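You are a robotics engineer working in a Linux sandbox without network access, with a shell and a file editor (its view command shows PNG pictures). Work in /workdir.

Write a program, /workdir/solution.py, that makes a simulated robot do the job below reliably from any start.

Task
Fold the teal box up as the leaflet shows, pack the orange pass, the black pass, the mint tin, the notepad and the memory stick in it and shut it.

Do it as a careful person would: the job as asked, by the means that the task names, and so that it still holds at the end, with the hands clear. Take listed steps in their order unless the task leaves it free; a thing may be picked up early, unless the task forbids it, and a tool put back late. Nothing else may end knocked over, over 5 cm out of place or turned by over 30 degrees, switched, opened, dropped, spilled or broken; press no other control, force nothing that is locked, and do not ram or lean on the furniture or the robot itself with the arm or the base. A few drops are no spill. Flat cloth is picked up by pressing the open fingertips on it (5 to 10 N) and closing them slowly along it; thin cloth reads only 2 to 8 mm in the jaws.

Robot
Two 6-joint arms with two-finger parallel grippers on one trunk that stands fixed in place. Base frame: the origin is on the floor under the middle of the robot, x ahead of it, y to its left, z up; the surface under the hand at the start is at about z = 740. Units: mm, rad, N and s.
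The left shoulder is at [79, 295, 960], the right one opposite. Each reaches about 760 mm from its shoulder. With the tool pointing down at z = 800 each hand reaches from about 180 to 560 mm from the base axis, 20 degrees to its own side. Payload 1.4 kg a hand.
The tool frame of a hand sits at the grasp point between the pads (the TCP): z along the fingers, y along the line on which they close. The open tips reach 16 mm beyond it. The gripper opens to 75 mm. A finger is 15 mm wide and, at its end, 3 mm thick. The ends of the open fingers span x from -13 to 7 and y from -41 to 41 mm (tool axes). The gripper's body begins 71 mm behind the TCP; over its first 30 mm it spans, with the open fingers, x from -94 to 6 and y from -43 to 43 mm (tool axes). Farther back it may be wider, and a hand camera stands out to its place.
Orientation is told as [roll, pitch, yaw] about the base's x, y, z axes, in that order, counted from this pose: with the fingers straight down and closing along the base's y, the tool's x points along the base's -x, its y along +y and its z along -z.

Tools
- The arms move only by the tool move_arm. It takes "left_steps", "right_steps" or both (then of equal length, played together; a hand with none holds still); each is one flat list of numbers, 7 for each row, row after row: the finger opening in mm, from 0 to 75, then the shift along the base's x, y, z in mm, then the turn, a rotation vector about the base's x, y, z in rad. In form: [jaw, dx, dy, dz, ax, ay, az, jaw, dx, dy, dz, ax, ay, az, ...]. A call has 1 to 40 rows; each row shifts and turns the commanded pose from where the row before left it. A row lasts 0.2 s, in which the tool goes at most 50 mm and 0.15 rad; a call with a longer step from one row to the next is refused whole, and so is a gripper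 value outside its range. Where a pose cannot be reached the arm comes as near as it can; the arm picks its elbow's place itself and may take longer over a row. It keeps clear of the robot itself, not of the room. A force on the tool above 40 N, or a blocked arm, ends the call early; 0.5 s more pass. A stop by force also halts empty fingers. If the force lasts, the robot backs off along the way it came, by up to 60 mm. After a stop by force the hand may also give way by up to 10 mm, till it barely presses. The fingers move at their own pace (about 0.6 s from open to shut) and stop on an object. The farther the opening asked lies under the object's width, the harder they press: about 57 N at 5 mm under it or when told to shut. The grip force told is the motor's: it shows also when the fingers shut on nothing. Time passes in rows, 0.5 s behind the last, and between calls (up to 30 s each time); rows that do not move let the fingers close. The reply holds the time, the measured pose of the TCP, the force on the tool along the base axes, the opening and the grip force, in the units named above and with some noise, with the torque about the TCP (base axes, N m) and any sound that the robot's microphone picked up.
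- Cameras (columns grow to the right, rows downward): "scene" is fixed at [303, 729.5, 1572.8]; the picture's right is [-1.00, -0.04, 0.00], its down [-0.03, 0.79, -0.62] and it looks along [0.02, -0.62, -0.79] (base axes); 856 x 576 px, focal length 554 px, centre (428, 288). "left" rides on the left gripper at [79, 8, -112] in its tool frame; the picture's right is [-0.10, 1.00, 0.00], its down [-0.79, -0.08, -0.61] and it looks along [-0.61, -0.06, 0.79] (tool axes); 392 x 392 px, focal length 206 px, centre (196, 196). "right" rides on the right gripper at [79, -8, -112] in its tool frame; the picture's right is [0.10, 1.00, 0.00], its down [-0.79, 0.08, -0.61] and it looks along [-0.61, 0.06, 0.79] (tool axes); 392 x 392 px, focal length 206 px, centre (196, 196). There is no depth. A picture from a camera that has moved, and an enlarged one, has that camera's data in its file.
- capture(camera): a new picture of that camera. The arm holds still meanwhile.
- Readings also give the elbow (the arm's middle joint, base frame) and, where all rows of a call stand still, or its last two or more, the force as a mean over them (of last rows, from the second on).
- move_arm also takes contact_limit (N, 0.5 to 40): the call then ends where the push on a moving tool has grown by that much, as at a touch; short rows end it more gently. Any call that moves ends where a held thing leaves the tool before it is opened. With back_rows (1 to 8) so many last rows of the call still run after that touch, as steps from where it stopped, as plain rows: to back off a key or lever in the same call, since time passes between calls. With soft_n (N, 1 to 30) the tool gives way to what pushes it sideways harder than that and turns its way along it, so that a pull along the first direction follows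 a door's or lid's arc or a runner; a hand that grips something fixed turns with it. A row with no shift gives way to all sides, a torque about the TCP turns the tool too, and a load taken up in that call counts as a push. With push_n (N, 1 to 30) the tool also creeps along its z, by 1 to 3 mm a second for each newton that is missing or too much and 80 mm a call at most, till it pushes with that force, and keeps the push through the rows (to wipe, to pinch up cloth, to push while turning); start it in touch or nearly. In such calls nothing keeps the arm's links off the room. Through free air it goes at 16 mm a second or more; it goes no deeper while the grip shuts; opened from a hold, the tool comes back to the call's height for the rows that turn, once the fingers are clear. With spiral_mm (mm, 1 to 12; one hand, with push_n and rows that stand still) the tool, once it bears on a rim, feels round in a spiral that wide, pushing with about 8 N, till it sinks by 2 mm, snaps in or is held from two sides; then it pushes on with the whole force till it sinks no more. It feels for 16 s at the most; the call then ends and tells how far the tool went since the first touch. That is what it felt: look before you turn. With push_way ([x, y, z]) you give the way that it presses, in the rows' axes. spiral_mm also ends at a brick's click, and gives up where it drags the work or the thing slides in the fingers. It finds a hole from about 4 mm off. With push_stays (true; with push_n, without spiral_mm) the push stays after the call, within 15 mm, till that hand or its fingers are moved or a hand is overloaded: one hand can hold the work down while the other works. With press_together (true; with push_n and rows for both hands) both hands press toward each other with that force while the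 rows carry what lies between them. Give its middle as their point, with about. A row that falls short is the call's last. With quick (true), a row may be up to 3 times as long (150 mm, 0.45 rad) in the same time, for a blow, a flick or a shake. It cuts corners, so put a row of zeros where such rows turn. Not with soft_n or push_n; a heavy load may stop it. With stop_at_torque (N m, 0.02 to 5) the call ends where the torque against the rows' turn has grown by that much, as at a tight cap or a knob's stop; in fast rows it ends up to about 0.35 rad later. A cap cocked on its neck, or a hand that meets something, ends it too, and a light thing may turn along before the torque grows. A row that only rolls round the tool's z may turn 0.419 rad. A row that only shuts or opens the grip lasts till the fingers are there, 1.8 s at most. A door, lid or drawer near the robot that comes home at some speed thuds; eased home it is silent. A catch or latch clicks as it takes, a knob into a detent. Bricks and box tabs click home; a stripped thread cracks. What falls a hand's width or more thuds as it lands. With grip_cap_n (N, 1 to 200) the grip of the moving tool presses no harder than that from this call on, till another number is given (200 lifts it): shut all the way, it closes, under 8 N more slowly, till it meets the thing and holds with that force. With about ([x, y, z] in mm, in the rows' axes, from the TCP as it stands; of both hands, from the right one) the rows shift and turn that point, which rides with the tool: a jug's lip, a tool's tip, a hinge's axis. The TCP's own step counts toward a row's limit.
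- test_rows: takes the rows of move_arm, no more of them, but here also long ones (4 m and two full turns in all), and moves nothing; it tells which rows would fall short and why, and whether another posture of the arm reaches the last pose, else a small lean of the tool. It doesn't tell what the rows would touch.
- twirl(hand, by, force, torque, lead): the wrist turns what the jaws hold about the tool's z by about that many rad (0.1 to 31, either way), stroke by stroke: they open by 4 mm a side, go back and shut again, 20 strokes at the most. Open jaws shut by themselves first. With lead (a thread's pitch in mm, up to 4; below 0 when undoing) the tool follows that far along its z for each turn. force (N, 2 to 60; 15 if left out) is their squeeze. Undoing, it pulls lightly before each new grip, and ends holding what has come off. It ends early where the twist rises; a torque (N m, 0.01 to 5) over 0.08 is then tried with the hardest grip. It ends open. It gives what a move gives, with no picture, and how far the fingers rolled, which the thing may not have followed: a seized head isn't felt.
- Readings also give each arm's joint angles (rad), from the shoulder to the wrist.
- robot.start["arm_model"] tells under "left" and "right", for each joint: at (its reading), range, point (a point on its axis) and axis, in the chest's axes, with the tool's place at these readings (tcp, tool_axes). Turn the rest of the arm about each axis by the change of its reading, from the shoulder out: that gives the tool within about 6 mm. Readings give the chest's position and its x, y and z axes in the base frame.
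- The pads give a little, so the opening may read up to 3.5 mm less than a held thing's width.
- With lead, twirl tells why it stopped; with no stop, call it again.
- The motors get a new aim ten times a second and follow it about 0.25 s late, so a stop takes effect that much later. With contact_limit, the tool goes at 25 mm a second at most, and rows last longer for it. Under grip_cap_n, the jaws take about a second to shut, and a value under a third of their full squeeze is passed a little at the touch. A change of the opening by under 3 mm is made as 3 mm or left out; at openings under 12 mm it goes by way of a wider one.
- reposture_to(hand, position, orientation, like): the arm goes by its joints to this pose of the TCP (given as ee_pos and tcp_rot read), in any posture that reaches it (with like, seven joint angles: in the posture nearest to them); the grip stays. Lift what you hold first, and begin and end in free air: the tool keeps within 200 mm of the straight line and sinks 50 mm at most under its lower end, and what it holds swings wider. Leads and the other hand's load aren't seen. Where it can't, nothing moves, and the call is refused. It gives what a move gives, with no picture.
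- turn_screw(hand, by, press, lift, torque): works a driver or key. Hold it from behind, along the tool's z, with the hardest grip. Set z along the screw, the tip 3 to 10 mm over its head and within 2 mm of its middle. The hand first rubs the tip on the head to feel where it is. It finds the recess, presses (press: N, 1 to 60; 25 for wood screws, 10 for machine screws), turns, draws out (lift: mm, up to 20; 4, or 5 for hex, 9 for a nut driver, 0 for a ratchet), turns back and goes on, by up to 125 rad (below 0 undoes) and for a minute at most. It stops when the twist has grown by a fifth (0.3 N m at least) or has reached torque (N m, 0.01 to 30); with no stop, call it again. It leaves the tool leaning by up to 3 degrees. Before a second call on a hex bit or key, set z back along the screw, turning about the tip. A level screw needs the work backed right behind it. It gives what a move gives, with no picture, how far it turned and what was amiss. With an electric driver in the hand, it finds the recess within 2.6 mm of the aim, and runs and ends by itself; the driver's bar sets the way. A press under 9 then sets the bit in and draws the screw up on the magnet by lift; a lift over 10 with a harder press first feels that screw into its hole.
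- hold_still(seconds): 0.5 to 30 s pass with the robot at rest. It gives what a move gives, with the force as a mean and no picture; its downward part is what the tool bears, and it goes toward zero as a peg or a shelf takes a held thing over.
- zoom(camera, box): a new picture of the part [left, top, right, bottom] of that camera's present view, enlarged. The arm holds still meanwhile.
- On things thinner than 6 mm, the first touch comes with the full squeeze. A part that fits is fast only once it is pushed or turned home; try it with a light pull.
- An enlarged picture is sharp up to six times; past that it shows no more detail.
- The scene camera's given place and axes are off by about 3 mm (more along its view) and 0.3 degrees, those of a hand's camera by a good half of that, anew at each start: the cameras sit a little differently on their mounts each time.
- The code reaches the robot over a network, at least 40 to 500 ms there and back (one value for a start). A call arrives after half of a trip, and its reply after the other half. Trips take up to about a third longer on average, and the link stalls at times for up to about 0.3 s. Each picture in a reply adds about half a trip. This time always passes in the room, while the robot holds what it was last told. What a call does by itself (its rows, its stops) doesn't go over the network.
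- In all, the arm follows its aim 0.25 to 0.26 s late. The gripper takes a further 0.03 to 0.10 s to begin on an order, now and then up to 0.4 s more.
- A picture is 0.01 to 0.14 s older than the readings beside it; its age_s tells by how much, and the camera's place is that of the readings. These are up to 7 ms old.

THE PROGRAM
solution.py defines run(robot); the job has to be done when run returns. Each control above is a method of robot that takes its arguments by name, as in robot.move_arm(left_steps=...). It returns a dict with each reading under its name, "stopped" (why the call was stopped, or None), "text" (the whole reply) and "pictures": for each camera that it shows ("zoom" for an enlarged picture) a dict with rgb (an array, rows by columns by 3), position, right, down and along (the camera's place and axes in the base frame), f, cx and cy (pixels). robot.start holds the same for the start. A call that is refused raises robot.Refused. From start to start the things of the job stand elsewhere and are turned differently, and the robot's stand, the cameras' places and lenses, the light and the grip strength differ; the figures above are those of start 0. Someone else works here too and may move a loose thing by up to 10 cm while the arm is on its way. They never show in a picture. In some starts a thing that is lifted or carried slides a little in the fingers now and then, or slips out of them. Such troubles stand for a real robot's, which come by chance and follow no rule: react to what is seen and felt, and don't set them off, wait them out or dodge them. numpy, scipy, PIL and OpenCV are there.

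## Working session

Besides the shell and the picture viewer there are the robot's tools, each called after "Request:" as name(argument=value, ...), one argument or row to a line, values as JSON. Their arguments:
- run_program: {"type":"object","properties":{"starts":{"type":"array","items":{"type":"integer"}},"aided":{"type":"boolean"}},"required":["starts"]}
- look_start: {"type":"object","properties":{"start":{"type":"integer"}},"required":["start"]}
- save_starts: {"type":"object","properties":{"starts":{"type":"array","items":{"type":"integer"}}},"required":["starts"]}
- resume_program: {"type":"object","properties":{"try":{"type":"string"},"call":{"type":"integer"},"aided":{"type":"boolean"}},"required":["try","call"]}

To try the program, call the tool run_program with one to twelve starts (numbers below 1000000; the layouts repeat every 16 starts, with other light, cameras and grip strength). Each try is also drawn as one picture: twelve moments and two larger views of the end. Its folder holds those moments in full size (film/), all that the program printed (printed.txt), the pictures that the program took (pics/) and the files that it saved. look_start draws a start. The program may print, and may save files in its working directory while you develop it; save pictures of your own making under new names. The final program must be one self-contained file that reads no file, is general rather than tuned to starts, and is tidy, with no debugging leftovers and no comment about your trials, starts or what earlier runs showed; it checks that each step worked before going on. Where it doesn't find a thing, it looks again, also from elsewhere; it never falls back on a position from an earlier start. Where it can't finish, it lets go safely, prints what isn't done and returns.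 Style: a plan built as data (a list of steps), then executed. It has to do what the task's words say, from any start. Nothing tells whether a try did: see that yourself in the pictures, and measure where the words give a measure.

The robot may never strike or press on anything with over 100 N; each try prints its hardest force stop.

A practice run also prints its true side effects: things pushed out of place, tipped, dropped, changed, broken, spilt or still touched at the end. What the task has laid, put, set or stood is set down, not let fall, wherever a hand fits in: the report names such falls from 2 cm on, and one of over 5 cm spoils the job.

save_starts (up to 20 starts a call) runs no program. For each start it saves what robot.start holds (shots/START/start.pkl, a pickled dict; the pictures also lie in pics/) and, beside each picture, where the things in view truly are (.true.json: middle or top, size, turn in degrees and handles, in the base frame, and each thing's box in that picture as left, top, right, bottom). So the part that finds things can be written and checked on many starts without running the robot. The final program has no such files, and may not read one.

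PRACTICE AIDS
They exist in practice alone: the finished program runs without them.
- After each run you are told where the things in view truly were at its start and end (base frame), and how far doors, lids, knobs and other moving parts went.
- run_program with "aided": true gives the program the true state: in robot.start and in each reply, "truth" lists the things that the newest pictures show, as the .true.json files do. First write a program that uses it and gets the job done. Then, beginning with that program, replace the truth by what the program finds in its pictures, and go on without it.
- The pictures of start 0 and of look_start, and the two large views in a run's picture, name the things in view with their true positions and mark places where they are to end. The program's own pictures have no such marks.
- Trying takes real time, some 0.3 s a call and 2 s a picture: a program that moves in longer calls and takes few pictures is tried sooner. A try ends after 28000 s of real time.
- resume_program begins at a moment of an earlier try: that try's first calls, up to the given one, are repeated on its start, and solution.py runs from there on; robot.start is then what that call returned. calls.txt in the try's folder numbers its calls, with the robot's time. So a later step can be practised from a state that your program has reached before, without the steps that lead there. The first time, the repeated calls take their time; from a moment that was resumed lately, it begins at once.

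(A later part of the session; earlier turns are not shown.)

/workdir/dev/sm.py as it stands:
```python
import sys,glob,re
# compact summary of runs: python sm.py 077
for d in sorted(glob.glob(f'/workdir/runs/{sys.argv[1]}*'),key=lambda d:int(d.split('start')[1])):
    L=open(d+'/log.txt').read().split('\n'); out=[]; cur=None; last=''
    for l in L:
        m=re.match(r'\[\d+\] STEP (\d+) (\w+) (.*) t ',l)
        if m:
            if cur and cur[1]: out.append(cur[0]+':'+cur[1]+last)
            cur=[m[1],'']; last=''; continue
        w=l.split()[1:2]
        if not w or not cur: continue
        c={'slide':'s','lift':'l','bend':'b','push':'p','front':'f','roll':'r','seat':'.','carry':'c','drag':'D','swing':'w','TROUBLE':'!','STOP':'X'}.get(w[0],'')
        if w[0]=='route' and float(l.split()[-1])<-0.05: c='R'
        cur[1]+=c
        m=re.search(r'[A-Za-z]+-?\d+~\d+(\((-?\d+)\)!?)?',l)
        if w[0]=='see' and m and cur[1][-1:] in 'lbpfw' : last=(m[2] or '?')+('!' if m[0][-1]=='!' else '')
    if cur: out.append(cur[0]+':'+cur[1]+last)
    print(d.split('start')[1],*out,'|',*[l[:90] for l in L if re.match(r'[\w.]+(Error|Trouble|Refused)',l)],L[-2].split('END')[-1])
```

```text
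truly, parts that move: teal box left lid wing turns from 90 (shut) to 0 (open) degrees: 0 at the start, 0 to 0 on the way, 0 at the end; teal box lid turns from 90 (shut) to 0 (open) degrees: 0 at the start, 0 to 0 on the way, -0 at the end; teal box lid flap turns from 90 (shut) to 0 (open) degrees: 0 at the start, 0 to 0 on the way, 0 at the end; teal box left back ear turns from 90 (shut) to 0 (open) degrees: 0 at the start, 0 to 0 on the way, 0 at the end; teal box back wall turns from 90 (shut) to 0 (open) degrees: -0 at the start, -0 to 0.1 on the way, 0 at the end; teal box right lid wing turns from 90 (shut) to 0 (open) degrees: 0 at the start, 0 to 0.5 on the way, 0.5 at the end; teal box left side turns from 90 (shut) to 0 (open) degrees: 0 at the start, 0 to 0 on the way, 0 at the end; teal box right back ear turns from 90 (shut) to 0 (open) degrees: 0 at the start, 0 to 0 on the way, 0 at the end
EXC

start 57: the program ran to its end; ended at 1780 s after 796 calls; force stops 0; side effects: none; picture: runs/084_start57/film.png
truly, at the start (base frame, mm): teal box middle [445.0, -4.0, 741.0], turned -12.0 degrees; orange pass middle [350.0, -358.0, 748.0], turned -114.0 degrees; teal box inside top [445.0, -2.0, 743.0], turned -12.0 degrees; black pass middle [497.0, -427.0, 748.0], turned 24.0 degrees; mint tin middle [320.0, 384.0, 749.0], turned 46.0 degrees; notepad middle [396.0, 506.0, 749.0], turned 95.0 degrees; memory stick middle [506.0, 429.0, 749.0], turned 133.0 degrees; teal box left back ear middle [338.0, 138.0, 741.0], turned to 0.0 degrees (shut 90.0, open 0.0); teal box left lid wing middle [373.0, 251.0, 741.0], turned to 0.0 degrees (shut 90.0, open 0.0); teal box back wall middle [469.0, 112.0, 741.0], turned to -0.0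 degrees (shut 90.0, open 0.0); teal box lid middle [492.0, 222.0, 741.0], turned to 0.0 degrees (shut 90.0, open 0.0); teal box left side middle [314.0, 23.0, 741.0], turned to 0.0 degrees (shut 90.0, open 0.0); teal box lid flap middle [514.0, 328.0, 741.0], turned to 0.0 degrees (shut 90.0, open 0.0); green lanyard head middle [350.0, -739.0, 795.0], turned -90.0 degrees; teal box right lid wing middle [613.0, 200.0, 741.0], turned to 0.0 degrees (shut 90.0, open 0.0); teal box right back ear middle [599.0, 84.0, 741.0], turned to 0.0 degrees (shut 90.0, open 0.0)
truly, at the end (base frame, mm): teal box inside top [382.0, -27.0, 743.0], turned -11.0 degrees; green lanyard head middle [350.0, -739.0, 795.0], turned -90.0 degrees; pass sleeve middle [250.0, -811.0, 784.0], turned -90.0 degrees; long lanyard rest middle [341.0, -815.0, 765.0], turned -90.0 degrees; teal box wall top middle [365.0, -115.0, 795.0], turned to 84.5 degrees (shut 90.0, open 0.0); teal box front wall middle [364.0, -119.0, 768.0], turned to 89.5 degrees (shut 90.0, open 0.0); teal box inner wall middle [366.0, -112.0, 769.0], turned to 94.7 degrees (shut 90.0, open 0.0); teal box lid flap middle [367.0, -107.0, 771.0], turned to 87.3 degrees (shut 90.0, open 0.0)
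truly, parts that move: teal box left back ear turns from 90 (shut) to 0 (open) degrees: 0 at the start, -77.7 to 157.7 on the way, 93.3 at the end; teal box left lid wing turns from 90 (shut) to 0 (open) degrees: 0 at the start, 0 to 152.1 on the way, 90.3 at the end; teal box back wall turns from 90 (shut) to 0 (open) degrees: -0 at the start, -0.1 to 12.6 on the way, 12.6 at the end; teal box lid turns from 90 (shut) to 0 (open) degrees: 0 at the start, -1.6 to 93.1 on the way, 92.5 at the end; teal box left side turns from 90 (shut) to 0 (open) degrees: 0 at the start, 0 to 160.7 on the way, 90.6 at the end; teal box lid flap turns from 90 (shut) to 0 (open) degrees: 0 at the start, 0 to 133.2 on the way, 87.3 at the end; teal box right lid wing turns from 90 (shut) to 0 (open) degrees: 0 at the start, 0 to 158.6 on the way, 94.5 at the end; teal box right back ear turns from 90 (shut) to 0 (open) degrees: 0 at the start, -76.3 to 170 on the way, 100.5 at the end

start 60: the program ran to its end; ended at 422 s after 239 calls; force stops 0; side effects: none; picture: runs/084_start60/film.png
truly, at the start (base frame, mm): teal box middle [425.0, -112.0, 741.0], turned -9.0 degrees; orange pass middle [271.0, -417.0, 748.0], turned 86.0 degrees; teal box inside top [425.0, -110.0, 743.0], turned -9.0 degrees; black pass middle [406.0, -477.0, 748.0], turned 1.0 degrees; mint tin middle [298.0, 270.0, 749.0], turned -152.0 degrees; memory stick middle [446.0, 350.0, 749.0], turned 137.0 degrees; teal box left lid wing middle [339.0, 139.0, 741.0], turned to 0.0 degrees (shut 90.0, open 0.0); teal box lid middle [460.0, 117.0, 741.0], turned to 0.0 degrees (shut 90.0, open 0.0); teal box lid flap middle [476.0, 224.0, 741.0], turned to 0.0 degrees (shut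 90.0, open 0.0); teal box left back ear middle [311.0, 24.0, 741.0], turned to 0.0 degrees (shut 90.0, open 0.0); teal box back wall middle [443.0, 5.0, 741.0], turned to -0.0 degrees (shut 90.0, open 0.0); teal box right lid wing middle [582.0, 101.0, 741.0], turned to 0.0 degrees (shut 90.0, open 0.0); teal box left side middle [293.0, -92.0, 741.0], turned to 0.0 degrees (shut 90.0, open 0.0); teal box right back ear middle [574.0, -16.0, 741.0], turned to 0.0 degrees (shut 90.0, open 0.0); teal box inner wall middle [398.0, -287.0, 741.0], turned to -0.0 degrees (shut 90.0, open 0.0); teal box wall top middle [402.0, -258.0, 741.0], turned to -0.0 degrees (shut 90.0, open 0.0)
truly, at the end (base frame, mm): teal box middle [358.0, -134.0, 742.0], turned -12.0 degrees; orange pass middle [271.0, -417.0, 748.0], turned 86.0 degrees; teal box inside top [358.0, -132.0, 743.0], turned -12.0 degrees; black pass middle [406.0, -477.0, 748.0], turned 1.0 degrees; mint tin middle [298.0, 270.0, 749.0], turned -152.0 degrees; notepad middle [304.0, 451.0, 749.0], turned 174.0 degrees; memory stick middle [446.0, 350.0, 749.0], turned 137.0 degrees; teal box right side middle [488.0, -161.0, 745.0], turned to 7.2 degrees (shut 90.0, open 0.0); teal box right front ear middle [464.0, -276.0, 745.0], turned to 0.1 degrees (shut 90.0, open 0.0); welcome box leaflet middle [720.0, -75.0, 873.0], turned -105.0 degrees; teal box right back ear middle [512.0, -46.0, 745.0], turned to 0.0 degrees (shut 90.0, open 0.0); teal box front wall middle [334.0, -250.0, 742.0], turned to 0.0 degrees (shut 90.0, open 0.0); teal box back wall middle [382.0, -18.0, 741.0], turned to -0.0 degrees (shut 90.0, open 0.0); teal box wall top middle [328.0, -279.0, 742.0], turned to -0.0 degrees (shut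 90.0, open 0.0); teal box right lid wing middle [526.0, 71.0, 742.0], turned to 0.8 degrees (shut 90.0, open 0.0); teal box inner wall middle [322.0, -308.0, 742.0], turned to -0.0 degrees (shut 90.0, open 0.0)
truly, parts that move: teal box left lid wing turns from 90 (shut) to 0 (open) degrees: 0 at the start, 0 to 0.1 on the way, 0.1 at the end; teal box lid turns from 90 (shut) to 0 (open) degrees: 0 at the start, 0 to 0 on the way, -0 at the end; teal box lid flap turns from 90 (shut) to 0 (open) degrees: 0 at the start, 0 to 0 on the way, 0 at the end; teal box left back ear turns from 90 (shut) to 0 (open) degrees: 0 at the start, 0 to 0 on the way, 0 at the end; teal box back wall turns from 90 (shut) to 0 (open) degrees: -0 at the start, -0 to 0.2 on the way, -0 at the end; teal box right lid wing turns from 90 (shut) to 0 (open) degrees: 0 at the start, 0 to 0.8 on the way, 0.8 at the end; teal box left side turns from 90 (shut) to 0 (open) degrees: 0 at the start, 0 to 0.1 on the way, 0 at the end; teal box right back ear turns from 90 (shut) to 0 (open) degrees: 0 at the start, 0 to 0 on the way, 0 at the end
EXC

start 62: the program ran to its end; ended at 1298 s after 640 calls; force stops 1, the hardest at 40 N; side effects: none; picture: runs/084_start62/film.png
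truly, at the start (base frame, mm): teal box middle [454.0, 42.0, 741.0], turned -10.0 degrees; orange pass middle [347.0, -234.0, 748.0], turned 11.0 degrees; teal box inside top [454.0, 44.0, 743.0], turned -10.0 degrees; black pass middle [705.0, -250.0, 748.0], turned 34.0 degrees; mint tin middle [535.0, 450.0, 749.0], turned -5.0 degrees; notepad middle [545.0, 578.0, 749.0], turned 167.0 degrees; memory stick middle [340.0, 483.0, 749.0], turned -162.0 degrees; teal box left front ear middle [303.0, -51.0, 741.0], turned to -0.0 degrees (shut 90.0, open 0.0); teal box left side middle [323.0, 65.0, 741.0], turned to 0.0 degrees (shut 90.0, open 0.0); teal box front wall middle [434.0, -74.0, 741.0], turned to -0.0 degrees (shut 90.0, open 0.0); teal box wall top middle [428.0, -104.0, 741.0], turned to -0.0 degrees (shut 90.0, open 0.0); teal box left back ear middle [343.0, 181.0, 741.0], turned to 0.0 degrees (shut 90.0, open 0.0); teal box inner wall middle [423.0, -133.0, 741.0], turned to -0.0 degrees (shut 90.0, open 0.0); teal box left lid wing middle [374.0, 295.0, 741.0], turned to 0.0 degrees (shut 90.0, open 0.0); teal box back wall middle [474.0, 159.0, 741.0], turned to -0.0 degrees (shut 90.0, open 0.0); teal box lid middle [494.0, 270.0, 741.0], turned to 0.0 degrees (shut 90.0, open 0.0)
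truly, at the end (base frame, mm): teal box middle [340.0, 9.0, 741.0], turned -1.0 degrees; orange pass middle [347.0, -234.0, 748.0], turned 11.0 degrees; teal box inside top [340.0, 11.0, 743.0], turned -1.0 degrees; black pass middle [282.0, -13.0, 751.0], turned 30.0 degrees; mint tin middle [535.0, 450.0, 749.0], turned -5.0 degrees; notepad middle [400.0, 636.0, 749.0], turned -178.0 degrees; memory stick middle [340.0, 483.0, 749.0], turned -162.0 degrees; teal box left back ear middle [265.0, 99.0, 768.0], turned to 90.1 degrees (shut 90.0, open 0.0); teal box inner wall middle [337.0, -100.0, 812.0], turned to 13.9 degrees (shut 90.0, open 0.0); teal box back wall middle [343.0, 127.0, 742.0], turned to 0.0 degrees (shut 90.0, open 0.0); teal box wall top middle [337.0, -115.0, 787.0], turned to 55.6 degrees (shut 90.0, open 0.0); teal box left side middle [234.0, 11.0, 768.0], turned to 90.9 degrees (shut 90.0, open 0.0); teal box right back ear middle [419.0, 94.0, 767.0], turned to 91.8 degrees (shut 90.0, open 0.0); teal box front wall middle [337.0, -99.0, 762.0], turned to 51.7 degrees (shut 90.0, open 0.0); teal box left front ear middle [261.0, -79.0, 768.0], turned to 88.0 degrees (shut 90.0, open 0.0); teal box right side middle [446.0, 6.0, 768.0], turned to 91.1 degrees (shut 90.0, open 0.0)
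truly, parts that move: teal box left front ear turns from 90 (shut) to 0 (open) degrees: -0 at the start, -78.9 to 143.1 on the way, 88 at the end; teal box left side turns from 90 (shut) to 0 (open) degrees: 0 at the start, 0 to 161.4 on the way, 90.9 at the end; teal box front wall turns from 90 (shut) to 0 (open) degrees: -0 at the start, -0.1 to 90.6 on the way, 51.7 at the end; teal box wall top turns from 90 (shut) to 0 (open) degrees: -0 at the start, -0 to 111.5 on the way, 55.6 at the end; teal box left back ear turns from 90 (shut) to 0 (open) degrees: 0 at the start, -78.9 to 151.8 on the way, 90.1 at the end; teal box inner wall turns from 90 (shut) to 0 (open) degrees: -0 at the start, -4.3 to 29.5 on the way, 13.9 at the end; teal box left lid wing turns from 90 (shut) to 0 (open) degrees: 0 at the start, 0 to 0.1 on the way, 0.1 at the end; teal box back wall turns from 90 (shut) to 0 (open) degrees: -0 at the start, -0 to 2.5 on the way, 0 at the end
EXC

start 58: the program ran to its end; ended at 1677 s after 774 calls; force stops 1, the hardest at 40 N; side effects: none; picture: runs/084_start58/film.png
truly, at the start (base frame, mm): teal box middle [425.0, 141.0, 741.0], turned 143.0 degrees; orange pass middle [414.0, -241.0, 748.0], turned -172.0 degrees; teal box inside top [424.0, 139.0, 743.0], turned 143.0 degrees; black pass middle [616.0, -221.0, 748.0], turned -101.0 degrees; mint tin middle [332.0, 510.0, 749.0], turned -69.0 degrees; notepad middle [540.0, 431.0, 749.0], turned -12.0 degrees; memory stick middle [427.0, 521.0, 749.0], turned 106.0 degrees; teal box left lid wing middle [381.0, -120.0, 741.0], turned to 0.0 degrees (shut 90.0, open 0.0); teal box lid flap middle [219.0, -129.0, 741.0], turned to 0.0 degrees (shut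 90.0, open 0.0); teal box right front ear middle [391.0, 315.0, 741.0], turned to 0.0 degrees (shut 90.0, open 0.0); long lanyard rest middle [341.0, -765.0, 765.0], turned -90.0 degrees; teal box lid middle [285.0, -43.0, 741.0], turned to -0.0 degrees (shut 90.0, open 0.0); teal box left back ear middle [460.0, -33.0, 741.0], turned to 0.0 degrees (shut 90.0, open 0.0); teal box right side middle [319.0, 222.0, 741.0], turned to 0.0 degrees (shut 90.0, open 0.0)
truly, at the end (base frame, mm): teal box middle [355.0, 88.0, 741.0], turned 174.0 degrees; green lanyard head middle [350.0, -689.0, 795.0], turned -90.0 degrees; pass sleeve middle [250.0, -761.0, 784.0], turned -90.0 degrees; teal box wall top middle [365.0, 176.0, 794.0], turned to 91.1 degrees (shut 90.0, open 0.0); teal box front wall middle [365.0, 180.0, 768.0], turned to 89.5 degrees (shut 90.0, open 0.0); teal box inner wall middle [365.0, 173.0, 768.0], turned to 88.1 degrees (shut 90.0, open 0.0); long lanyard rest middle [341.0, -765.0, 765.0], turned -90.0 degrees; teal box lid flap middle [364.0, 168.0, 766.0], turned to 85.7 degrees (shut 90.0, open 0.0); teal box right side middle [250.0, 100.0, 768.0], turned to 90.5 degrees (shut 90.0, open 0.0); teal box right lid wing middle [254.0, 95.0, 771.0], turned to 92.6 degrees (shut 90.0, open 0.0); teal box lid middle [354.0, 82.0, 791.0], turned to 94.1 degrees (shut 90.0, open 0.0)
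truly, parts that move: teal box left lid wing turns from 90 (shut) to 0 (open) degrees: 0 at the start, 0 to 152 on the way, 90.6 at the end; teal box lid flap turns from 90 (shut) to 0 (open) degrees: 0 at the start, 0 to 130.5 on the way, 85.7 at the end; teal box right front ear turns from 90 (shut) to 0 (open) degrees: 0 at the start, -73.2 to 144.5 on the way, 89.6 at the end; teal box lid turns from 90 (shut) to 0 (open) degrees: -0 at the start, -2.2 to 94.2 on the way, 94.1 at the end; teal box left back ear turns from 90 (shut) to 0 (open) degrees: 0 at the start, -75 to 171.4 on the way, 91.7 at the end; teal box right side turns from 90 (shut) to 0 (open) degrees: 0 at the start, 0 to 160.2 on the way, 90.5 at the end; teal box inner wall turns from 90 (shut) to 0 (open) degrees: -0 at the start, -0 to 110.3 on the way, 88.1 at the end; teal box wall top turns from 90 (shut) to 0 (open) degrees: -0 at the start, -0 to 97.8 on the way, 91.1 at the end

start 55: the program ran to its end; ended at 1584 s after 795 calls; force stops 0; side effects: none; picture: runs/084_start55/film.png
truly, at the start (base frame, mm): teal box middle [475.0, -81.0, 741.0], turned -1.0 degrees; orange pass middle [337.0, -441.0, 748.0], turned 43.0 degrees; teal box inside top [475.0, -80.0, 743.0], turned -1.0 degrees; black pass middle [495.0, -419.0, 748.0], turned 125.0 degrees; mint tin middle [306.0, 386.0, 749.0], turned -19.0 degrees; notepad middle [485.0, 536.0, 749.0], turned 55.0 degrees; memory stick middle [650.0, 455.0, 749.0], turned 15.0 degrees; teal box left lid wing middle [357.0, 156.0, 741.0], turned to 0.0 degrees (shut 90.0, open 0.0); teal box lid flap middle [482.0, 258.0, 741.0], turned to 0.0 degrees (shut 90.0, open 0.0); teal box lid middle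 [480.0, 150.0, 741.0], turned to 0.0 degrees (shut 90.0, open 0.0); teal box left back ear middle [344.0, 39.0, 741.0], turned to 0.0 degrees (shut 90.0, open 0.0); teal box left front ear middle [340.0, -196.0, 741.0], turned to -0.0 degrees (shut 90.0, open 0.0); teal box back wall middle [477.0, 37.0, 741.0], turned to -0.0 degrees (shut 90.0, open 0.0); teal box inner wall middle [472.0, -259.0, 741.0], turned to -0.0 degrees (shut 90.0, open 0.0); green lanyard head middle [350.0, -739.0, 795.0], turned -90.0 degrees; teal box wall top middle [472.0, -229.0, 741.0], turned to -0.0 degrees (shut 90.0, open 0.0)
truly, at the end (base frame, mm): teal box middle [354.0, -70.0, 741.0], turned -10.0 degrees; green lanyard head middle [350.0, -739.0, 795.0], turned -90.0 degrees; teal box wall top middle [339.0, -157.0, 794.0], turned to 90.7 degrees (shut 90.0, open 0.0); teal box front wall middle [339.0, -160.0, 768.0], turned to 89.5 degrees (shut 90.0, open 0.0); teal box left front ear middle [263.0, -144.0, 768.0], turned to 89.6 degrees (shut 90.0, open 0.0); teal box inner wall middle [340.0, -153.0, 768.0], turned to 88.5 degrees (shut 90.0, open 0.0); teal box lid flap middle [341.0, -149.0, 769.0], turned to 86.7 degrees (shut 90.0, open 0.0); long lanyard rest middle [341.0, -815.0, 765.0], turned -90.0 degrees
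truly, parts that move: teal box left lid wing turns from 90 (shut) to 0 (open) degrees: 0 at the start, 0 to 149.1 on the way, 88.7 at the end; teal box lid flap turns from 90 (shut) to 0 (open) degrees: 0 at the start, 0 to 133.8 on the way, 86.7 at the end; teal box lid turns from 90 (shut) to 0 (open) degrees: 0 at the start, -1.6 to 93.3 on the way, 93.2 at the end; teal box left back ear turns from 90 (shut) to 0 (open) degrees: 0 at the start, -73.6 to 154.9 on the way, 91.5 at the end; teal box left front ear turns from 90 (shut) to 0 (open) degrees: -0 at the start, -72.6 to 137.2 on the way, 89.6 at the end; teal box back wall turns from 90 (shut) to 0 (open) degrees: -0 at the start, -0.1 to 88.1 on the way, 88.1 at the end; teal box inner wall turns from 90 (shut) to 0 (open) degrees: -0 at the start, -1.5 to 106.1 on the way, 88.5 at the end; teal box wall top turns from 90 (shut) to 0 (open) degrees: -0 at the start, -0 to 110.9 on the way, 90.7 at the end
```

```bash
cd /workdir/dev && python sm.py 084
```

```text
48 5:lll60 6:p-41 7:slll58 8:p-43 9:sp-22 10:p93 11:sp-22 12:p100 13:lllll54 14:f44 15:sr.. 16:lllb94 17:slllb92 18:llb78 19:s 20:c 21:c 22:c 23:c 24:c 30:w!!!74! | solmod.Trouble: the lid doesn't stay as it should  cpu 101 clock None
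49 4:c 5:slll61 6:p-43 7:sslll55 8:sp-43 9:sp-27 10:p95 11:sp-34 12:p99 13:llll54 14:f46 15:sr.. 16:lllb94 17:slllb89 18:llb80 19:s 20:c 21: | solmod.Trouble: the black pass doesn't stay as it should  cpu 111 clock None
50 4:c 5:c!csllllll52! 6:p-21 7:slll54 8:p-41 9:sp-21 10:p92 11:ssp-17 12:p100 13:slllll51 14:f46 15:r... 16:llb96 17:cslllb91 18:llb80 19:s 20:c 21:c 22:Dc 23:c 24:c 30:w180 |  cpu 129 clock 2002.4
51 1:c!c 4:c 5:lll51 6:sp-43 7:sll54 8:p-44 9:sp-22 10:sp95 11:sp-22 12:p99 13:lllllll58 14:f43 15:sr.. 16:llllb92 17:sllslb90 18:llllb80 19:s 20:c 21:c 22:c 23:c 24:c 30:w182 |  cpu 115 clock 1631.7
52 1:c 3:c 5:cssX!X!ll56 6:p-41 7:slllll58 8:p-44 9:p-22 10:p89 11:ssp-19 12:p103 13:lllllllll52 14:f42 15:r.. 16:lllb92 17:csslllb86 18:lllb80 19:s 20:c 21:c 22:c 23:c 24:c 30:wwRwRw? | solmod.Trouble: the lid doesn't stay as it should  cpu 162 clock None
53 5:cslll60 6:p-44 7:csslll59 8:p-44 9:sp-20 10:p94 11:sp-24 12:p101 13:lllll61 14:f45 15:r.. 16:lllb91 17:slllb91 18:llb81 20:c 21:c 22:c 23:c 24:c 30:w180 |  cpu 115 clock 1812.6
54 1:Dc 2:c 4:Dc 5:cslllllllX!XRl? 6:p? 7:sX!s!sX!sX!!!!!!!!! | solmod.Trouble: the left side doesn't stay as it should  cpu 237 clock None
55 4:c 5:slll59 6:p-43 7:slll59 8:p-41 9:sp-20 10:p92 11:sp-22 12:p100 13:sllllll58 14:f43 15:r. 16:llllb95 17:sslllllb89 18:lllb79 19:s 20:c!c 21:c 22:c 23:c 24:c 25:c 30:w181 |  cpu 113 clock 1583.6
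57 5:slllllll59 6:p-43! 7:slll59 8:p-44 9:p-23 10:p94 11:sspp-22 12:p102 13:llllll50 14:f41 15:r.. 16:lllb95 17:csslllb91 18:lllb79 20:c 21:c 22:c 23:c 24:c 25:c!c 30:w? |  cpu 107 clock 1779.6
58 1:c 5:lll59 6:p-42 7:csslll58 8:sp-41 9:sp-19 10:p103 11:sp-21 12:p90 13:sllll47 14:f46 15:r... 16:slllb93 17:sllb91 18:slllb77 19:s 20:c 21:c 22:c!c 23:c 24:cX! 30:w? |  cpu 113 clock 1676.4
60 5:sllllllllllll7! | solmod.Trouble: the right side doesn't stay as it should  cpu 29 clock None
62 1:c! 3:c 5:sX!sX!sllll58 6:p-26 7:ssslll59 8:p-45 9:p-45 10:p91 11:ssp-17 12:p92 13:lslllllll56 14:f43 15:srrrr | solmod.Trouble: the front wall doesn't stay as it should  cpu 107 clock None
```

```bash
cd /workdir/dev && cat work.py
```

```text
# ---------------------------------------------------------------- getting the box and the hands ready

class Job:
    """The robot at its table."""

    def __init__(self, robot):
        self.body, self.room = Body(robot), Room(Box(HOME))
        self.hands = Hands(self.body, self.room)
        self.eyes = Eyes(self.hands)
        self.content = 0.0
        self.ahead, self.chosen, self.failed = [], [], []

    def settle(self, step):
        """The best strokes for a step. Where the arms lack room for it or for those ahead, the box is slid first."""
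        for slides_left in range(4, -1, -1):
            box, tasks = Box(HOME, self.room.box.angles), []
            for coming in {id(coming): coming for coming in [step] + self.ahead}.values():
                tasks.append(coming.ways(box, self.room))
                box = box.folded(coming.result)
            for ways in filter(None, tasks[0]):
                ways.dislikes += [0.4 * self.failed.count(stroke.how) for stroke in ways.strokes]
            here = [self.hands.best(*task, self.room.box.frame @ inv(HOME)) for task in tasks]
            score = min(map(score_of, here))
            flat = self.room.box.angles["back wall"] < 6
            frame = self.better_place(tasks, score) if score < self.content and slides_left and flat else None
            say(" settle", np.round([h[0] for h in here], 2).tolist(), *[f"{s.hand[0]}{s.how}" for s in here[0][1]], "" if frame is None else xyyaw(frame))
            if frame is None:
                break
            self.slide(frame)
            self.content = 0.08 * slides_left
        if not here[0][1]:
            raise Trouble("the arms have no room")
        self.content, self.ahead, self.chosen = min(here[0][0] - 0.15, 0.3), [], [stroke.how for stroke in here[0][1]]
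        return here[0][1]

    def path_to(self, frame):
        """The box's states on its way to a frame."""
        box, middle = self.room.box, pose((0, 110, 0))
        return [box] + [Box(step @ inv(middle), box.angles) for step in between(box.frame @ middle, frame @ middle, 40, 0.2, 2)]

    def better_place(self, tasks, score):
        """The frame at which the box best suits some tasks, if getting it there is worth it."""
        room, hands, options = self.room, self.hands, []
        square = np.pi * np.round(yaw_of(room.box.frame) / np.pi)
        things = {name: footprint(name, frame) for name, frame in room.things.items() if frame[2, 3] == TABLE}
        for x, y, yaw in grid(range(335, 520, 20), range(-180, 181, 30), np.radians((-20, -10, 0, 10, 20))):
            frame = flat_pose(x, y, square + yaw)
            if min(x, put(frame, (0, 100, 0))[0]) > room.edge + 20 and distance(room.box.frame, frame, 0) < 220 and distance(room.box.frame, frame) > 10:
                near = [name for name, points in things.items() if room.box.distances(put(room.box.frame @ inv(frame), points)).min() < 16]
                cost = 0.06 + distance(room.box.frame, frame, 250) / 1000 + 0.2 * len(near)
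                options += [(1 - cost, cost, frame)] * ("leaflet" not in near)
        for ways in filter(None, sum(tasks, ())):
            options = [(min(hope, hands.hope(ways, frame @ inv(HOME)) - cost), cost, frame) for hope, cost, frame in options]
            options = [option for option in options if option[0] > max(score, -0.4)]
        best = (score, None)
        for k, (hope, cost, frame) in enumerate(sorted(options, key=score_of, reverse=True)):
            if hope < best[0] + 0.05 or k >= (16 if best[0] > 0.2 else 150):
                break
            cleared = room.in_the_way(self.path_to(frame)[1:])
            for task in tasks:
                if hope > best[0] + 0.05:
                    hope = min(hope, hands.best(*task, frame @ inv(HOME), cleared)[0] - cost)
            if hope > best[0] + 0.05 and all(self.free_spots(name, self.path_to(frame)) for name in cleared):
                best = (hope, frame)
        return best[1]

    def slide(self, frame):
        """Slides the box to a frame, with one hand pressed on its floor and the other on its lid."""
        hands = self.hands
        for name in self.room.in_the_way(self.path_to(frame)[1:]):
            self.eyes.inspect(name)
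            self.bring(name, self.path_to(frame))
        boxes = self.path_to(frame)
        score, pair = hands.best(presses("lid", grid((-60, 0, 60), (200, 275)), boxes, 9, 4),
                                 presses("floor", grid((-55, 0, 55), (-45, 10)), boxes, 9, 4), np.eye(4))
        say(" slide", round(score, 2), *[f"{s.hand[0]}{s.how}" for s in pair])
        if not pair or self.room.in_the_way(boxes[1:], 3):
            raise Trouble("the hands can't slide the box")
        hands.arrive({s.hand: s.come[0].pose for s in pair}, dict.fromkeys(HANDS, 0))
        hands.together({s.hand: s.press[0].landing() for s in pair})
        for k in [*range(1, len(boxes)), -1, -1, -1]:
            ends = {s.hand: (hands.arm[s.hand].goal, s.press[k].pose) for s in pair}
            rows = max(distance(*poses, 0) for poses in ends.values()) // 8 + 1
            if k > 0 or max(np.hypot(*hands.lag(hand)[:2]) for hand in HANDS) > 4:
                for hand, arm in hands.arm.items():
                    arm.trim[:2] += np.clip(0.8 * hands.lag(hand)[:2], -10, 10)
                hands.together({s.hand: [s.press[k]._replace(pose=p, pace=12) for p in between(*ends[s.hand], 99, 9, rows)] for s in pair})
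        for arm in hands.arm.values():
            arm.trim = np.zeros(6)
        hands.together({s.hand: [s.press[-1]._replace(push=s.press[0].push)] * 2 + s.press[-1].lifting() + [s.press[-1].hover(85)] for s in pair})
        self.room.box = boxes[-1]
        self.eyes.see()

    def approach(self, step):
        """Takes the hands over the start of a step's strokes, and gives the strokes as aimed by a look from there."""
        strokes = self.settle(step)
        for _ in range(3):
            planned, goals = self.room.box, PARK | {s.hand: s.come[0].pose for s in strokes}
            far = lambda: max(distance(self.hands.arm[s.hand].goal, goals[s.hand]) for s in strokes) > 60
            unseen = far()
            self.hands.arrive(goals, {s.hand: s.jaw for s in strokes})
            if unseen:
                self.eyes.see()
            if np.abs(self.room.box.corners() - planned.corners()).max() > 14:
                strokes = self.settle(step)
            elif not far():
                break
        self.hands.arrive(PARK | {s.hand: s.come[0].pose for s in strokes}, {s.hand: s.jaw for s in strokes})
        return [s.placed(s.hand, self.eyes.move_for(s.hand)) for s in strokes]

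    def take_hold(self, step):
        """Has one hand hold the box and takes the other to its work."""
        work, hold = self.approach(step)
        point = hold.press[0]
        if hold.jaw:
            shut = point._replace(jaw=1)
            self.hands.follow(hold.hand, hold.come + [point.clear(FREE, 10)] * 2 + [shut.clear(FREE)] * 6 + [shut], grip_cap_n=20)
        else:
            self.hands.follow(hold.hand, hold.come + point.landing())
        self.hands.follow(work.hand, work.come)
        return work, hold

    def let_go(self, work, hold):
        self.hands.relax(work.hand, work.leave)
        point = hold.press[0]
        self.hands.relax(hold.hand, ([point.clear(FREE)._replace(jaw=hold.jaw)] * 4 if hold.jaw else point.lifting()) + hold.come)

    def suited(self, name, frames, boxes, least):
        """The best of some frames for a thing, in easy reach and clear of the box in some states, each with a dislike."""
        room, spots = self.room, []
        for frame in frames:
            points = footprint(name, frame)
            others = min(off_block(points, thing, SIZES[other]).min() for other, thing in room.things.items() if other != name)
            from_box = min(box.distances(points).min() for box in boxes)
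            if min(others, from_box) > least and frame[0, 3] >= max(room.edge + 40, 260) and room.span[0] <= frame[1, 3] <= room.span[1]:
                spots.append((frame, (max(130 - from_box, 0) + max(50 - others, 0) + max(stretch(frame) - 490, 0)) / 150 + abs(frame[0, 3] - 400) / 700))
        return sorted(spots, key=lambda spot: spot[1])[:5]

    def free_spots(self, name, boxes):
        """Frames on the table to which a thing may be carried, each with a dislike."""
        now = self.room.things[name]
        arm = self.hands.arm[nearer(now[:3, 3])]
        places = grid(range(270, 565, 25), arm.side * np.arange(max(np.multiply(self.room.span, arm.side)), 150, -35))
        spots = []
        for turn in (0, -0.6, 0.6, np.pi / 2):
            frames = [flat_pose(*place, yaw_of(now) + turn + np.radians(bearing(arm, place) - bearing(arm, now[:, 3]))) for place in places]
            spots += [(frame, dislike + abs(turn) / 5) for frame, dislike in self.suited(name, [f for f in frames if stretch(f) < 520], boxes, 20)]
        return spots

    def bring(self, name, boxes=None):
        """Puts a thing where it is easy to take, clear of the box; one that no hand can grip is drawn along the table."""
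        hands, room, frame = self.hands, self.room, self.room.things[name]
        boxes = boxes or [room.box.folded({"back wall": 0, "lid": 0})]
        if not self.carry(name, self.free_spots(name, boxes)) and frame[2, 3] == TABLE:
            goals = self.suited(name, [pose(80 * rot(turn * UP)[:, 0]) @ frame for turn in np.radians(range(0, 360, 30))], boxes, 8)[:3]
            heading = bearing(hands.arm[nearer(frame[:3, 3])], frame[:, 3])
            for work in hands.best(drags(room.box, name, frame, heading, goals), None, np.eye(4))[1] if goals else ():
                say(" drag", name, work.how)
                hands.arrive(PARK | {work.hand: work.come[0].pose}, {work.hand: 0})
                top, end = work.press
                hands.follow(work.hand, top.landing() + [end] + end.lifting() + [end.hover()])
                room.things[name] = pose(gap(top.pose, end.pose)[:3] * (1, 1, 0)) @ frame

    def carry(self, name, goals):
        """Carries a thing to one of some frames. Tells whether a hand had room for that."""
        hands, room, eyes = self.hands, self.room, self.eyes
        packed = {other: frame for other, frame in room.things.items() if frame[2, 3] > TABLE and other != name}
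        ways = carries(room.box, name, room.things[name], goals, packed.items()) if goals else None
        strokes = hands.best(ways, None, np.eye(4), packed)[1] if ways else []
        if not strokes:
            return False
        (work,) = strokes
        hand, arm, (width, goal) = work.hand, hands.arm[work.hand], work.how
        say(" carry", name, hand, width, "lean", np.degrees(np.arccos(-work.take[0].pose[2, 2])).round(), xyyaw(goal).round())
        take, up = self.pick(name, work)
        lay, over, other = work.lay[0], work.over[0], hands.arm[OTHER[hand]]
        load = put(inv(take.pose), footprint(name, room.things[name]))
        path = hands.route(hand, up.pose, over.pose, width, balls(other, other.goal, 75)[0], load, [name])[1]
        if self.body.move({hand: [up._replace(pace=8)] + [Point(step, pace=25) for step in path] + [over]}):
            self.body.anchor(hand)
            lay, over, goal = take, up, room.things[name]
        elif goal[2, 3] > TABLE:
            planned = room.box.frame
            eyes.see(visits=0)
            goal, lay = room.box.frame @ inv(planned) @ goal, lay.placed(eyes.move_for(hand, planned))
        hands.follow(hand, [over, lay.clear(24 * UP, 10)])
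        arm.trim[:2] += np.clip(hands.lag(hand)[:2], -4, 4)
        hands.follow(hand, [lay.clear(9 * UP, 6), lay._replace(pace=3), lay])
        if arm.width < width - 9:
            raise Trouble(f"the {name} slipped out")
        room.things[name] = goal
        room.laid.add(name)
        hands.follow(hand, [lay._replace(jaw=arm.width + 8)] * 4)
        hands.follow(hand, [lay.clear(20 * UP, 6), over, over.hover(95)._replace(jaw=75)])
        view = eyes.take(hand)
        for other in packed:
            eyes.spot(other, view)
        if not eyes.spot(name, view):
            eyes.inspect(name)
        return True

    def pick(self, name, work):
        """Grips a thing after a last look at it. Gives the point of the grip, and one above it."""
        hands, room, (width, _) = self.hands, self.room, work.how
        planned = room.things[name]
        hands.arrive(PARK | {work.hand: work.come[0].pose}, {work.hand: 75})
        self.eyes.spot(name, self.eyes.take(work.hand), 0.8)
        seen = min((room.things[name] @ pose(r=rot(half * UP)) for half in (0, np.pi)), key=lambda frame: distance(frame, planned))
        if distance(seen, planned, 50) > 15:
            raise Trouble(f"the {name} has moved")
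        take, up = (point.placed(seen @ inv(planned)) for point in work.take + work.come)
        wide = min(width + (10 if seen[2, 3] > TABLE else 24), 75)
        room.laid.discard(name)
        hands.follow(work.hand, [point._replace(jaw=wide) for point in (up, up, take.clear(22 * UP), take.clear(FREE, 4), take.clear(FREE))])
        hands.follow(work.hand, [take.clear(FREE)._replace(jaw=0)] * 7, grip_cap_n=10)
        say("  grip", hands.arm[work.hand].width, hands.lag(work.hand).round())
        if abs(hands.arm[work.hand].width - width) > 7:
            raise Trouble(f"the {name} isn't gripped as meant")
        return take, up if seen[2, 3] > TABLE else take.hover(36)


# ---------------------------------------------------------------- the steps

@dataclass
class Step:
    """Something to do to a part of the box, or to a thing. Ahead counts the later steps that the box's place should suit too."""
    name: str
    peak: float = 0
    enough: float = 0
    ahead: int = 0
    tries = 4

    @property
    def names(self):
        return FRONT[1:] if self.name == "wall top" else (self.name,)

    @property
    def result(self):
        return dict.fromkeys(self.names, (rest_after(self.peak) + 4) / len(self.names))

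    @property
    def ranges(self):
        return {self.names: (0, rest_after(self.peak) + 16)}

    def lack(self, room):
        """By how much the step falls short of being done."""
        return self.enough - sum(room.box.angles[name] for name in self.names)

    def check(self, job, expected):
        job.room.box = job.room.box.folded(expected)
        job.eyes.see(self.ranges)


class Fold(Step):
    """One hand lifts a short panel by its edge, stroke by stroke, and then bends it over."""
    tries, squeezes = 12, (12, 15, 9, 18)

    def ways(self, box, room):
        strokes, flat = [], box.folded(dict.fromkeys(self.names, 0))
        straight = [y for x, y in PANELS[self.names[-1]][3] if x == LENGTH[self.names[-1]]]
        for how in grid((-90, 90), (-20, -12, 0, 12, 20), (-26, -13, 0, 13, 26) if self.name == "wall top" else (-40, -20, 0, 20, 40)):
            fingers = Straddle(flat, self.name, *how)
            jaw = fingers.length + 14
< truncated lines 266-388 >
... + [end] * 4 + [end.hover(115)]))
        return Ways(strokes), floor_holds(box, lift[-1].box, 20)

    def do(self, job):
        work, hold = job.take_hold(self)
        job.hands.follow(work.hand, work.reach + [work.reach[0]._replace(jaw=1)] * 5 + work.lift[:-1], grip_cap_n=20)
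        short = job.hands.trace(work.hand, work.lift[-1], 2)
        say("  front", *map(tangle, FRONT), "short", round(short, 1), job.hands.arm[work.hand].width)
        job.let_go(work, hold)
        self.check(job, self.result)


class RollIn(Step):
    """One finger rolls the inner wall over the ears while the other backs the front wall; the palm presses the tabs home."""
    result, names = LATCHED, FRONT
    ranges = {"front wall": (20, 95), FRONT[1:]: (30, 170)}

    def ways(self, box, room):
        crease, strokes = box.creases[self.name], []
        outward, done = crease[:3, 0], box.folded(self.result)
        front, least = box.angles[self.name], box.angles["wall top"] + box.angles["inner wall"]
        # the front wall's angle, the bend of its top, the spot on the inner wall, the tool's lean, the other finger's gap
        stiff = [(front, least, 22, 25, 70), ((front + 80) / 2, (least + 80) / 2, 22, 25, 70), (80, 80, 22, 25, 70), (80, 100, 22, 25, 35)]
        limp = [(front, least, 22, 35, 70), (55, 105, 30, 35, 25), (60, 112, 32, 35, 0), (72, 110, 30, 30, 0)]
        steps = (stiff if least < 64 else limp) + [(87, 100, 22, 22, 1), (89, 118, 28, 15, 1), (90, 135, 33, 8, 2), (90, 148, 40, -2, 1), (90, 153, 46, -11, 0)]
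        for yaw in (-90, 90):
            side, roll = np.sign(leaning(crease, yaw, 0, 0)[:, 0] @ crease[:3, 1]), []
            for angle, bend, spot, lean, slack in steps if least < 150 else [(90, least, 40, 0, 25), steps[-1]]:
                bend = max(bend, least if least > 150 else min(least, 184 - angle))
                state = box.folded({self.name: angle, "wall top": bend / 2, "inner wall": bend / 2})
                r, normal = leaning(crease, yaw, -lean, 0), state.poses["inner wall"][:3, 2]
                tip = put(state.poses["inner wall"], (spot, side * 45, -CARD / 2))
                across = r[:, 1] * np.sign(r[:, 1] @ outward)
                wall = state.poses[self.name]
                to_rim = put(wall, (LENGTH[self.name], 0, -CARD / 2)) - tip
                width = min(max(to_rim @ across, to_rim @ wall[:3, 2] / min(across @ wall[:3, 2], -0.3)) + slack, 75)
                heel = vec(-np.clip(20 * r[2, 0], -6, 6), -np.sign(r[:, 1] @ outward) * (width / 2 + 3 * np.clip((110 - bend) / 40, 0, 1)), 16)
                push = 5 * (bend > 80) * (normal if slack > 10 else normal * UP) - 7 * (least > 90 and 70 < angle < 90) * outward
                roll.append(Point(at(tip, r, heel), push, 5, state, normal, width))
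            # the fingertips' place and height, their swing outward and along the wall, the pace, the jaws
            astride = [Point(at(put(crease, (out, side * 45, height)), leaning(crease, yaw, swing, side * tilt)), FREE, pace, done, FREE, jaw, PALM)
                       for out, height, swing, tilt, pace, jaw in ((0, 12, 11, 0, 3, 6.5), (-3.4, 10, 0, 0, 1, 6.5), (-3.4, 14, 0, 0, 6, 13),
                       (-3.4, 18, 0, 10, 6, 13), (-3.4, 23, 0, 21, 6, 13), (-3.4, 18, 0, 21, 6, None), (-3.4, 24, 0, 21, 6, 24))]
            first = roll[0].clear(-14 * roll[0].way * (1, 1, 0))
            strokes.append(Stroke(75, (*FRONT, "left front ear", "right front ear", "palm"), 0, (yaw,), come=[first.hover(125), first], roll=roll,
                                  pinch=astride[:2], tilt=astride[2:5], seat=astride[5:6], leave=astride[6:] * 3 + [astride[6].hover(95)]))
        return Ways(strokes), floor_holds(box, done)

    def do(self, job):
        work, hold = job.take_hold(self)
        hands, hand, arm = job.hands, work.hand, job.hands.arm[work.hand]
        hands.follow(hand, work.roll, grip_cap_n=20)
        say("  roll", arm.width, *map(tangle, FRONT), hands.lag(hand).round())
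        for again in (False, True, True):
            if 14 <= arm.width < 30 or not again:
                hands.follow(hand, [work.pinch[0]._replace(jaw=arm.width + 12)] * 4 * again + work.pinch[:1] * 4, grip_cap_n=36)
                say("  swung", arm.width, *map(tangle, FRONT), hands.lag(hand).round())
                hands.follow(hand, work.pinch[1:] * 3)
                say("  pinch", arm.width, *map(tangle, FRONT), hands.lag(hand).round())
        if arm.width < 14 and hands.lag(hand)[2] > -27:
            hands.follow(hand, [work.pinch[1]._replace(jaw=13)] * 3)
            hands.follow(hand, work.tilt)
            self.seat(hands, arm, work.seat[0])
        else:
            work.leave = [work.roll[-1].clear(FREE)._replace(jaw=75)] * 4 + work.come[:1]
        job.let_go(work, hold)
        self.check(job, {self.name: 55, "wall top": 50, "inner wall": 50})

    def seat(self, hands, arm, point):
        """Presses the wall's top till the tabs click, while a light grip keeps them over their slots."""
        def press(jaw, cap):
            raised = point.clear(5 * UP, 6)
            hands.follow(arm.hand, [raised] + [raised._replace(jaw=13)] * 3 + [raised._replace(jaw=jaw)] * 5, grip_cap_n=cap)
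            hands.follow(arm.hand, [point._replace(push=-force * UP) for force in (0, 24, 24, 28, 28, 31, 31, 0)])
            say("  seat", jaw, arm.width, arm.squeeze, *map(tangle, FRONT), hands.body.heard)

        for jaw, cap in [(6.5, 12), (8.8, 36), (0, 12)] * 4:
            if hands.body.heard.count("click") < 2:
                press(jaw, cap)
        press(10, 36)

    def check(self, job, expected):
        if "click" in job.body.heard:
            job.room.box = job.room.box.folded(LATCHED)
            job.eyes.see()
        else:
            super().check(job, expected)
            if job.room.box.angles[self.name] > 80:
                job.room.box = job.room.box.folded({"wall top": 60, "inner wall": 95})


class RaiseBack(Step):
    """One hand takes the lid by a wing and draws it up, and the back wall with it, so that its crease gives."""
    result = {"back wall": 14, "lid": -3}
    ranges = {"back wall": (0, 45)}

    def ways(self, box, room):
        crease, strokes = box.creases[self.name], []
        for wing, last in grid(("left lid wing", "right lid wing"), (0, 12, 24)):
            def point(back, pull, jaw):
                state = box.folded({self.name: back})
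                r = leaning(crease, 180, np.interp(back, (0, 80), (-15, last)), 0)
                spot = put(state.poses[wing], (30, 8 if "left" in wing else -8, 0))
                return Point(at(spot, r, (0, 0, 6)), state.poses["lid"][:3, :3] @ (pull, 0, pull), 8, state, FREE, jaw)
            first, end = point(box.angles[self.name], 0, 28), point(22, 0, 28)
            lift = [point(back, pull, 1) for back, pull in ((15, 2), (30, 2), (45, 2), (self.peak, 2), (40, 0), (22, 0))]
            strokes.append(Stroke(28, [wing], (24 - last) / 150, (wing, last), come=[first.clear(-60 * first.pose[:3, 2]), first],
                                  lift=lift, leave=[end] * 4 + [end.clear(-70 * end.pose[:3, 2])]))
        return Ways(strokes), floor_holds(box, lift[3].box, 20, grid((-60, 0, 60), (-35, 0)))

    def do(self, job):
        work, hold = job.take_hold(self)
        job.hands.follow(work.hand, [work.come[-1]._replace(jaw=1)] * 5, grip_cap_n=20)
        job.hands.follow(work.hand, work.lift)
        job.let_go(work, hold)
        self.check(job, self.result)


@dataclass
class Fetch:
    """A thing that lies at the end of the arms' reach is put nearer."""
    name: str
    ahead, tries, result = 0, 4, {}

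    def lack(self, room):
        return float(stretch(room.things[self.name]) > 535)

    def do(self, job):
        job.eyes.inspect(self.name)
        job.bring(self.name)
        job.eyes.inspect(self.name)

    def check(self, job, expected):
        job.eyes.see()
        job.eyes.inspect(self.name)


@dataclass
class Pack(Fetch):
    """A hand lays a thing on the box's floor, at a place and a yaw of the box's axes, clear of the lid's wings and flap."""
    place: tuple
    yaw: float
    tries = 8

    def goals(self, frame):
        return [(frame @ pose((*self.place, CARD), rot(np.radians(self.yaw + half) * UP)), 0) for half in (0, 180)]

    def ways(self, box, room):
        goals = self.goals(box.frame)
        return carries(box, self.name, goals[0][0], goals[:1], hands=[nearer(room.things[self.name][:3, 3])]), None

    def lack(self, room):
        u, v, _ = put(inv(room.box.frame), footprint(self.name, room.things[self.name])).T
        return max(np.abs(u).max() - 94, -76 - v.min(), v.max() - 88, self.name not in room.laid)

    def do(self, job):
        job.eyes.inspect(self.name)
        if not job.carry(self.name, self.goals(job.room.box.frame)):
            job.bring(self.name)


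class Shut(Step):
    """One hand pushes the back wall up and the lid over; the other holds the front wall, then tucks the flap in behind it."""
    result = dict.fromkeys(("back wall", "lid", "lid flap", "left lid wing", "right lid wing", "left back ear", "right back ear"), 91)
    ranges = {("back wall", "lid"): (0, 184), "back wall": (0, 92), "lid": (-10, 94)}
    names = ("back wall", "lid")

    def ways(self, box, room):
        crease, front, strokes, holds = box.creases["back wall"], box.creases["front wall"], [], []
        # the back wall's angle, the lid's, and how far from the lid's end the fingertips are
        now = box.angles["back wall"], box.angles["lid"]
        stiff = [(30, 0, 26), (50, 7, 32), (70, 10, 38), (88, 12, 42), (90, 28, 46), (90, 43, 52)]
        stiff = [(*now, np.interp(sum(now), (10, 100), (22, 42)))] + [step for step in stiff if step[0] + step[1] > sum(now) + 10]
        limp = [(*now, 160), (max(now[0], 70), now[1], 160), (92, 58, 160), (91, 58, 110)]
        steps = (stiff if now[1] < 30 else limp) + [(90, 57, 60)]
        for how in grid((-90, 90), (32, 40), (-18, 0, 18), (-40, 0, 40)):
            yaw, lean, tilt, along = how
            r = leaning(crease, yaw, -lean, tilt)
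            swing = [lid_point(box, r, along, *step) for step in steps]
            shut = [lid_point(box, r, along, 90, lid, 60)._replace(pace=3) for lid in (67, 72, 76, 80, 86, 91)]
            first = swing[0].clear(20 * crease[:3, 0])
            strokes.append(Stroke(0, ["lid", "lid flap"], abs(tilt) / 100 + (lean - 32) / 100 + abs(along) / 500, how,
                                  come=[first.clear(30 * crease[:3, 0]).hover(115), first], swing=swing, shut=shut))
        for how in grid((-90, 90), (-18, 0, 18), (-45, 0, 45)):
            yaw, tilt, along = how
            r = leaning(front, yaw, -47, tilt)
            press = Point(tiptoe(put(front, (-3.6, along, 55.5)), r), -15 * UP, 8, box)
            tuck = [Point(at(put(front, (out, along, height)), r), -force * front[:3, 0], pace, box) for out, height, force, pace in
                    ((16, 70, 0, 10), (24, 102, 0, 10), (2, 95, 1, 6), (-17.5, 83, 4, 4), (-14.5, 69, 3, 3.5), (-12.5, 62, 3, 3),
                     (-11.5, 61.5, 2, 3), (8, 66.5, 0, 4), (58, 98, 0, 15))]
            holds.append(Stroke(0, (*FRONT, "left front ear", "right front ear"), abs(tilt) / 100 + abs(along) / 500, how,
                                come=[press.hover(100)], tuck=tuck, press=[press]))
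        return Ways(strokes), Ways(holds)

    def do(self, job):
        work, hold = job.take_hold(self)
        hands = job.hands
        hands.follow(work.hand, work.swing)
        say("  swing", lstate(), hands.lag(work.hand).round())
        hands.follow(hold.hand, [hold.press[0].clear(3 * UP)] + hold.tuck[:2])
        hands.follow(work.hand, work.shut[:1])
        say("  67", lstate(), hands.lag(work.hand).round())
        hands.follow(hold.hand, hold.tuck[2:4])
        say("  in", lstate(), hands.lag(work.hand).round(), hands.lag(hold.hand).round())
        for lid, flap in zip(work.shut[1:4], hold.tuck[4:7]):
            hands.together({work.hand: [lid], hold.hand: [flap]})
            say("  tuck", lstate(), hands.lag(work.hand).round(), hands.lag(hold.hand).round())
        tucked = hands.lag(work.hand)[2] > -6
        hands.follow(hold.hand, hold.tuck[7:])
        if tucked:
            hands.follow(work.hand, work.shut[4:] + [work.shut[-1]._replace(push=-10 * UP)] * 2)
            job.body.wait(12)
            say("  91", lstate(), hands.lag(work.hand).round())
            hands.follow(work.hand, work.shut[-1].lifting() + [work.shut[-1].hover(215)])
        else:
            hands.follow(work.hand, [point.clear(15 * UP) for point in work.shut[2::-1]] + [work.swing[-1].hover(260)])
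        job.body.wait(6)
        self.check(job, self.result if tucked else {"back wall": 55, "lid": 50})


PACKING = [
    Pack("orange pass", place=(-54, -20), yaw=0),
    Pack("black pass", place=(54, -20), yaw=0),
    Pack("mint tin", place=(-37, 56), yaw=0),
    Pack("notepad", place=(39, 56), yaw=0),
    Pack("memory stick", place=(0, -10), yaw=90),
]
PLAN = [
    *[Fetch(step.name) for step in PACKING],
    Fold("right side", peak=112, enough=50, ahead=1),
    Push("right side", peak=155, enough=86),
    Fold("left side", peak=112, enough=50, ahead=1),
    Push("left side", peak=155, enough=86),
    Push("left front ear", peak=142, enough=74, ahead=1),
    Push("left back ear", peak=158, enough=87),
    Push("right front ear", peak=142, enough=74, ahead=1),
    Push("right back ear", peak=158, enough=87),
    Fold("wall top", peak=112, enough=48, ahead=2),
    RaiseFront("front wall", peak=80, enough=25),
    RollIn("front wall", enough=265),
    Fold("right lid wing", peak=157, enough=84),
    Fold("left lid wing", peak=157, enough=84),
    Fold("lid flap", peak=133, enough=68),
    RaiseBack("back wall", peak=58, enough=8, ahead=11),
    *PACKING,
    *PACKING,  # once more, for what the fingers have nudged aside
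    Shut("lid", enough=174),
]


def run(robot):
    job, plan = Job(robot), copy.deepcopy(PLAN)
    try:
        job.eyes.survey()
        execute(job, plan)
    except (Trouble, robot.Refused) as trouble:
        print(f"Not done: {', '.join(f'{type(step).__name__} {step.name}' for step in plan)}; {trouble}.")
        job.hands.retreat()


def execute(job, plan):
    """Takes the steps off the plan as they get done."""
    while plan:
        step = plan[0]
        if stage(job, plan): return  # DEV
        job.content, job.ahead, job.failed = 0.55, plan[1:1 + step.ahead], []
        for _ in range(step.tries):
            if step.lack(job.room) <= 0:
                break
            try:
                step.do(job)
            except Trouble as trouble:
                say("TROUBLE", trouble)
                job.failed += job.chosen
                job.hands.retreat()
                step.check(job, {})
        if step.lack(job.room) > 6:
            raise Trouble(f"the {step.name} doesn't stay as it should")
        plan.pop(0)
    job.hands.arrive(PARK)
```

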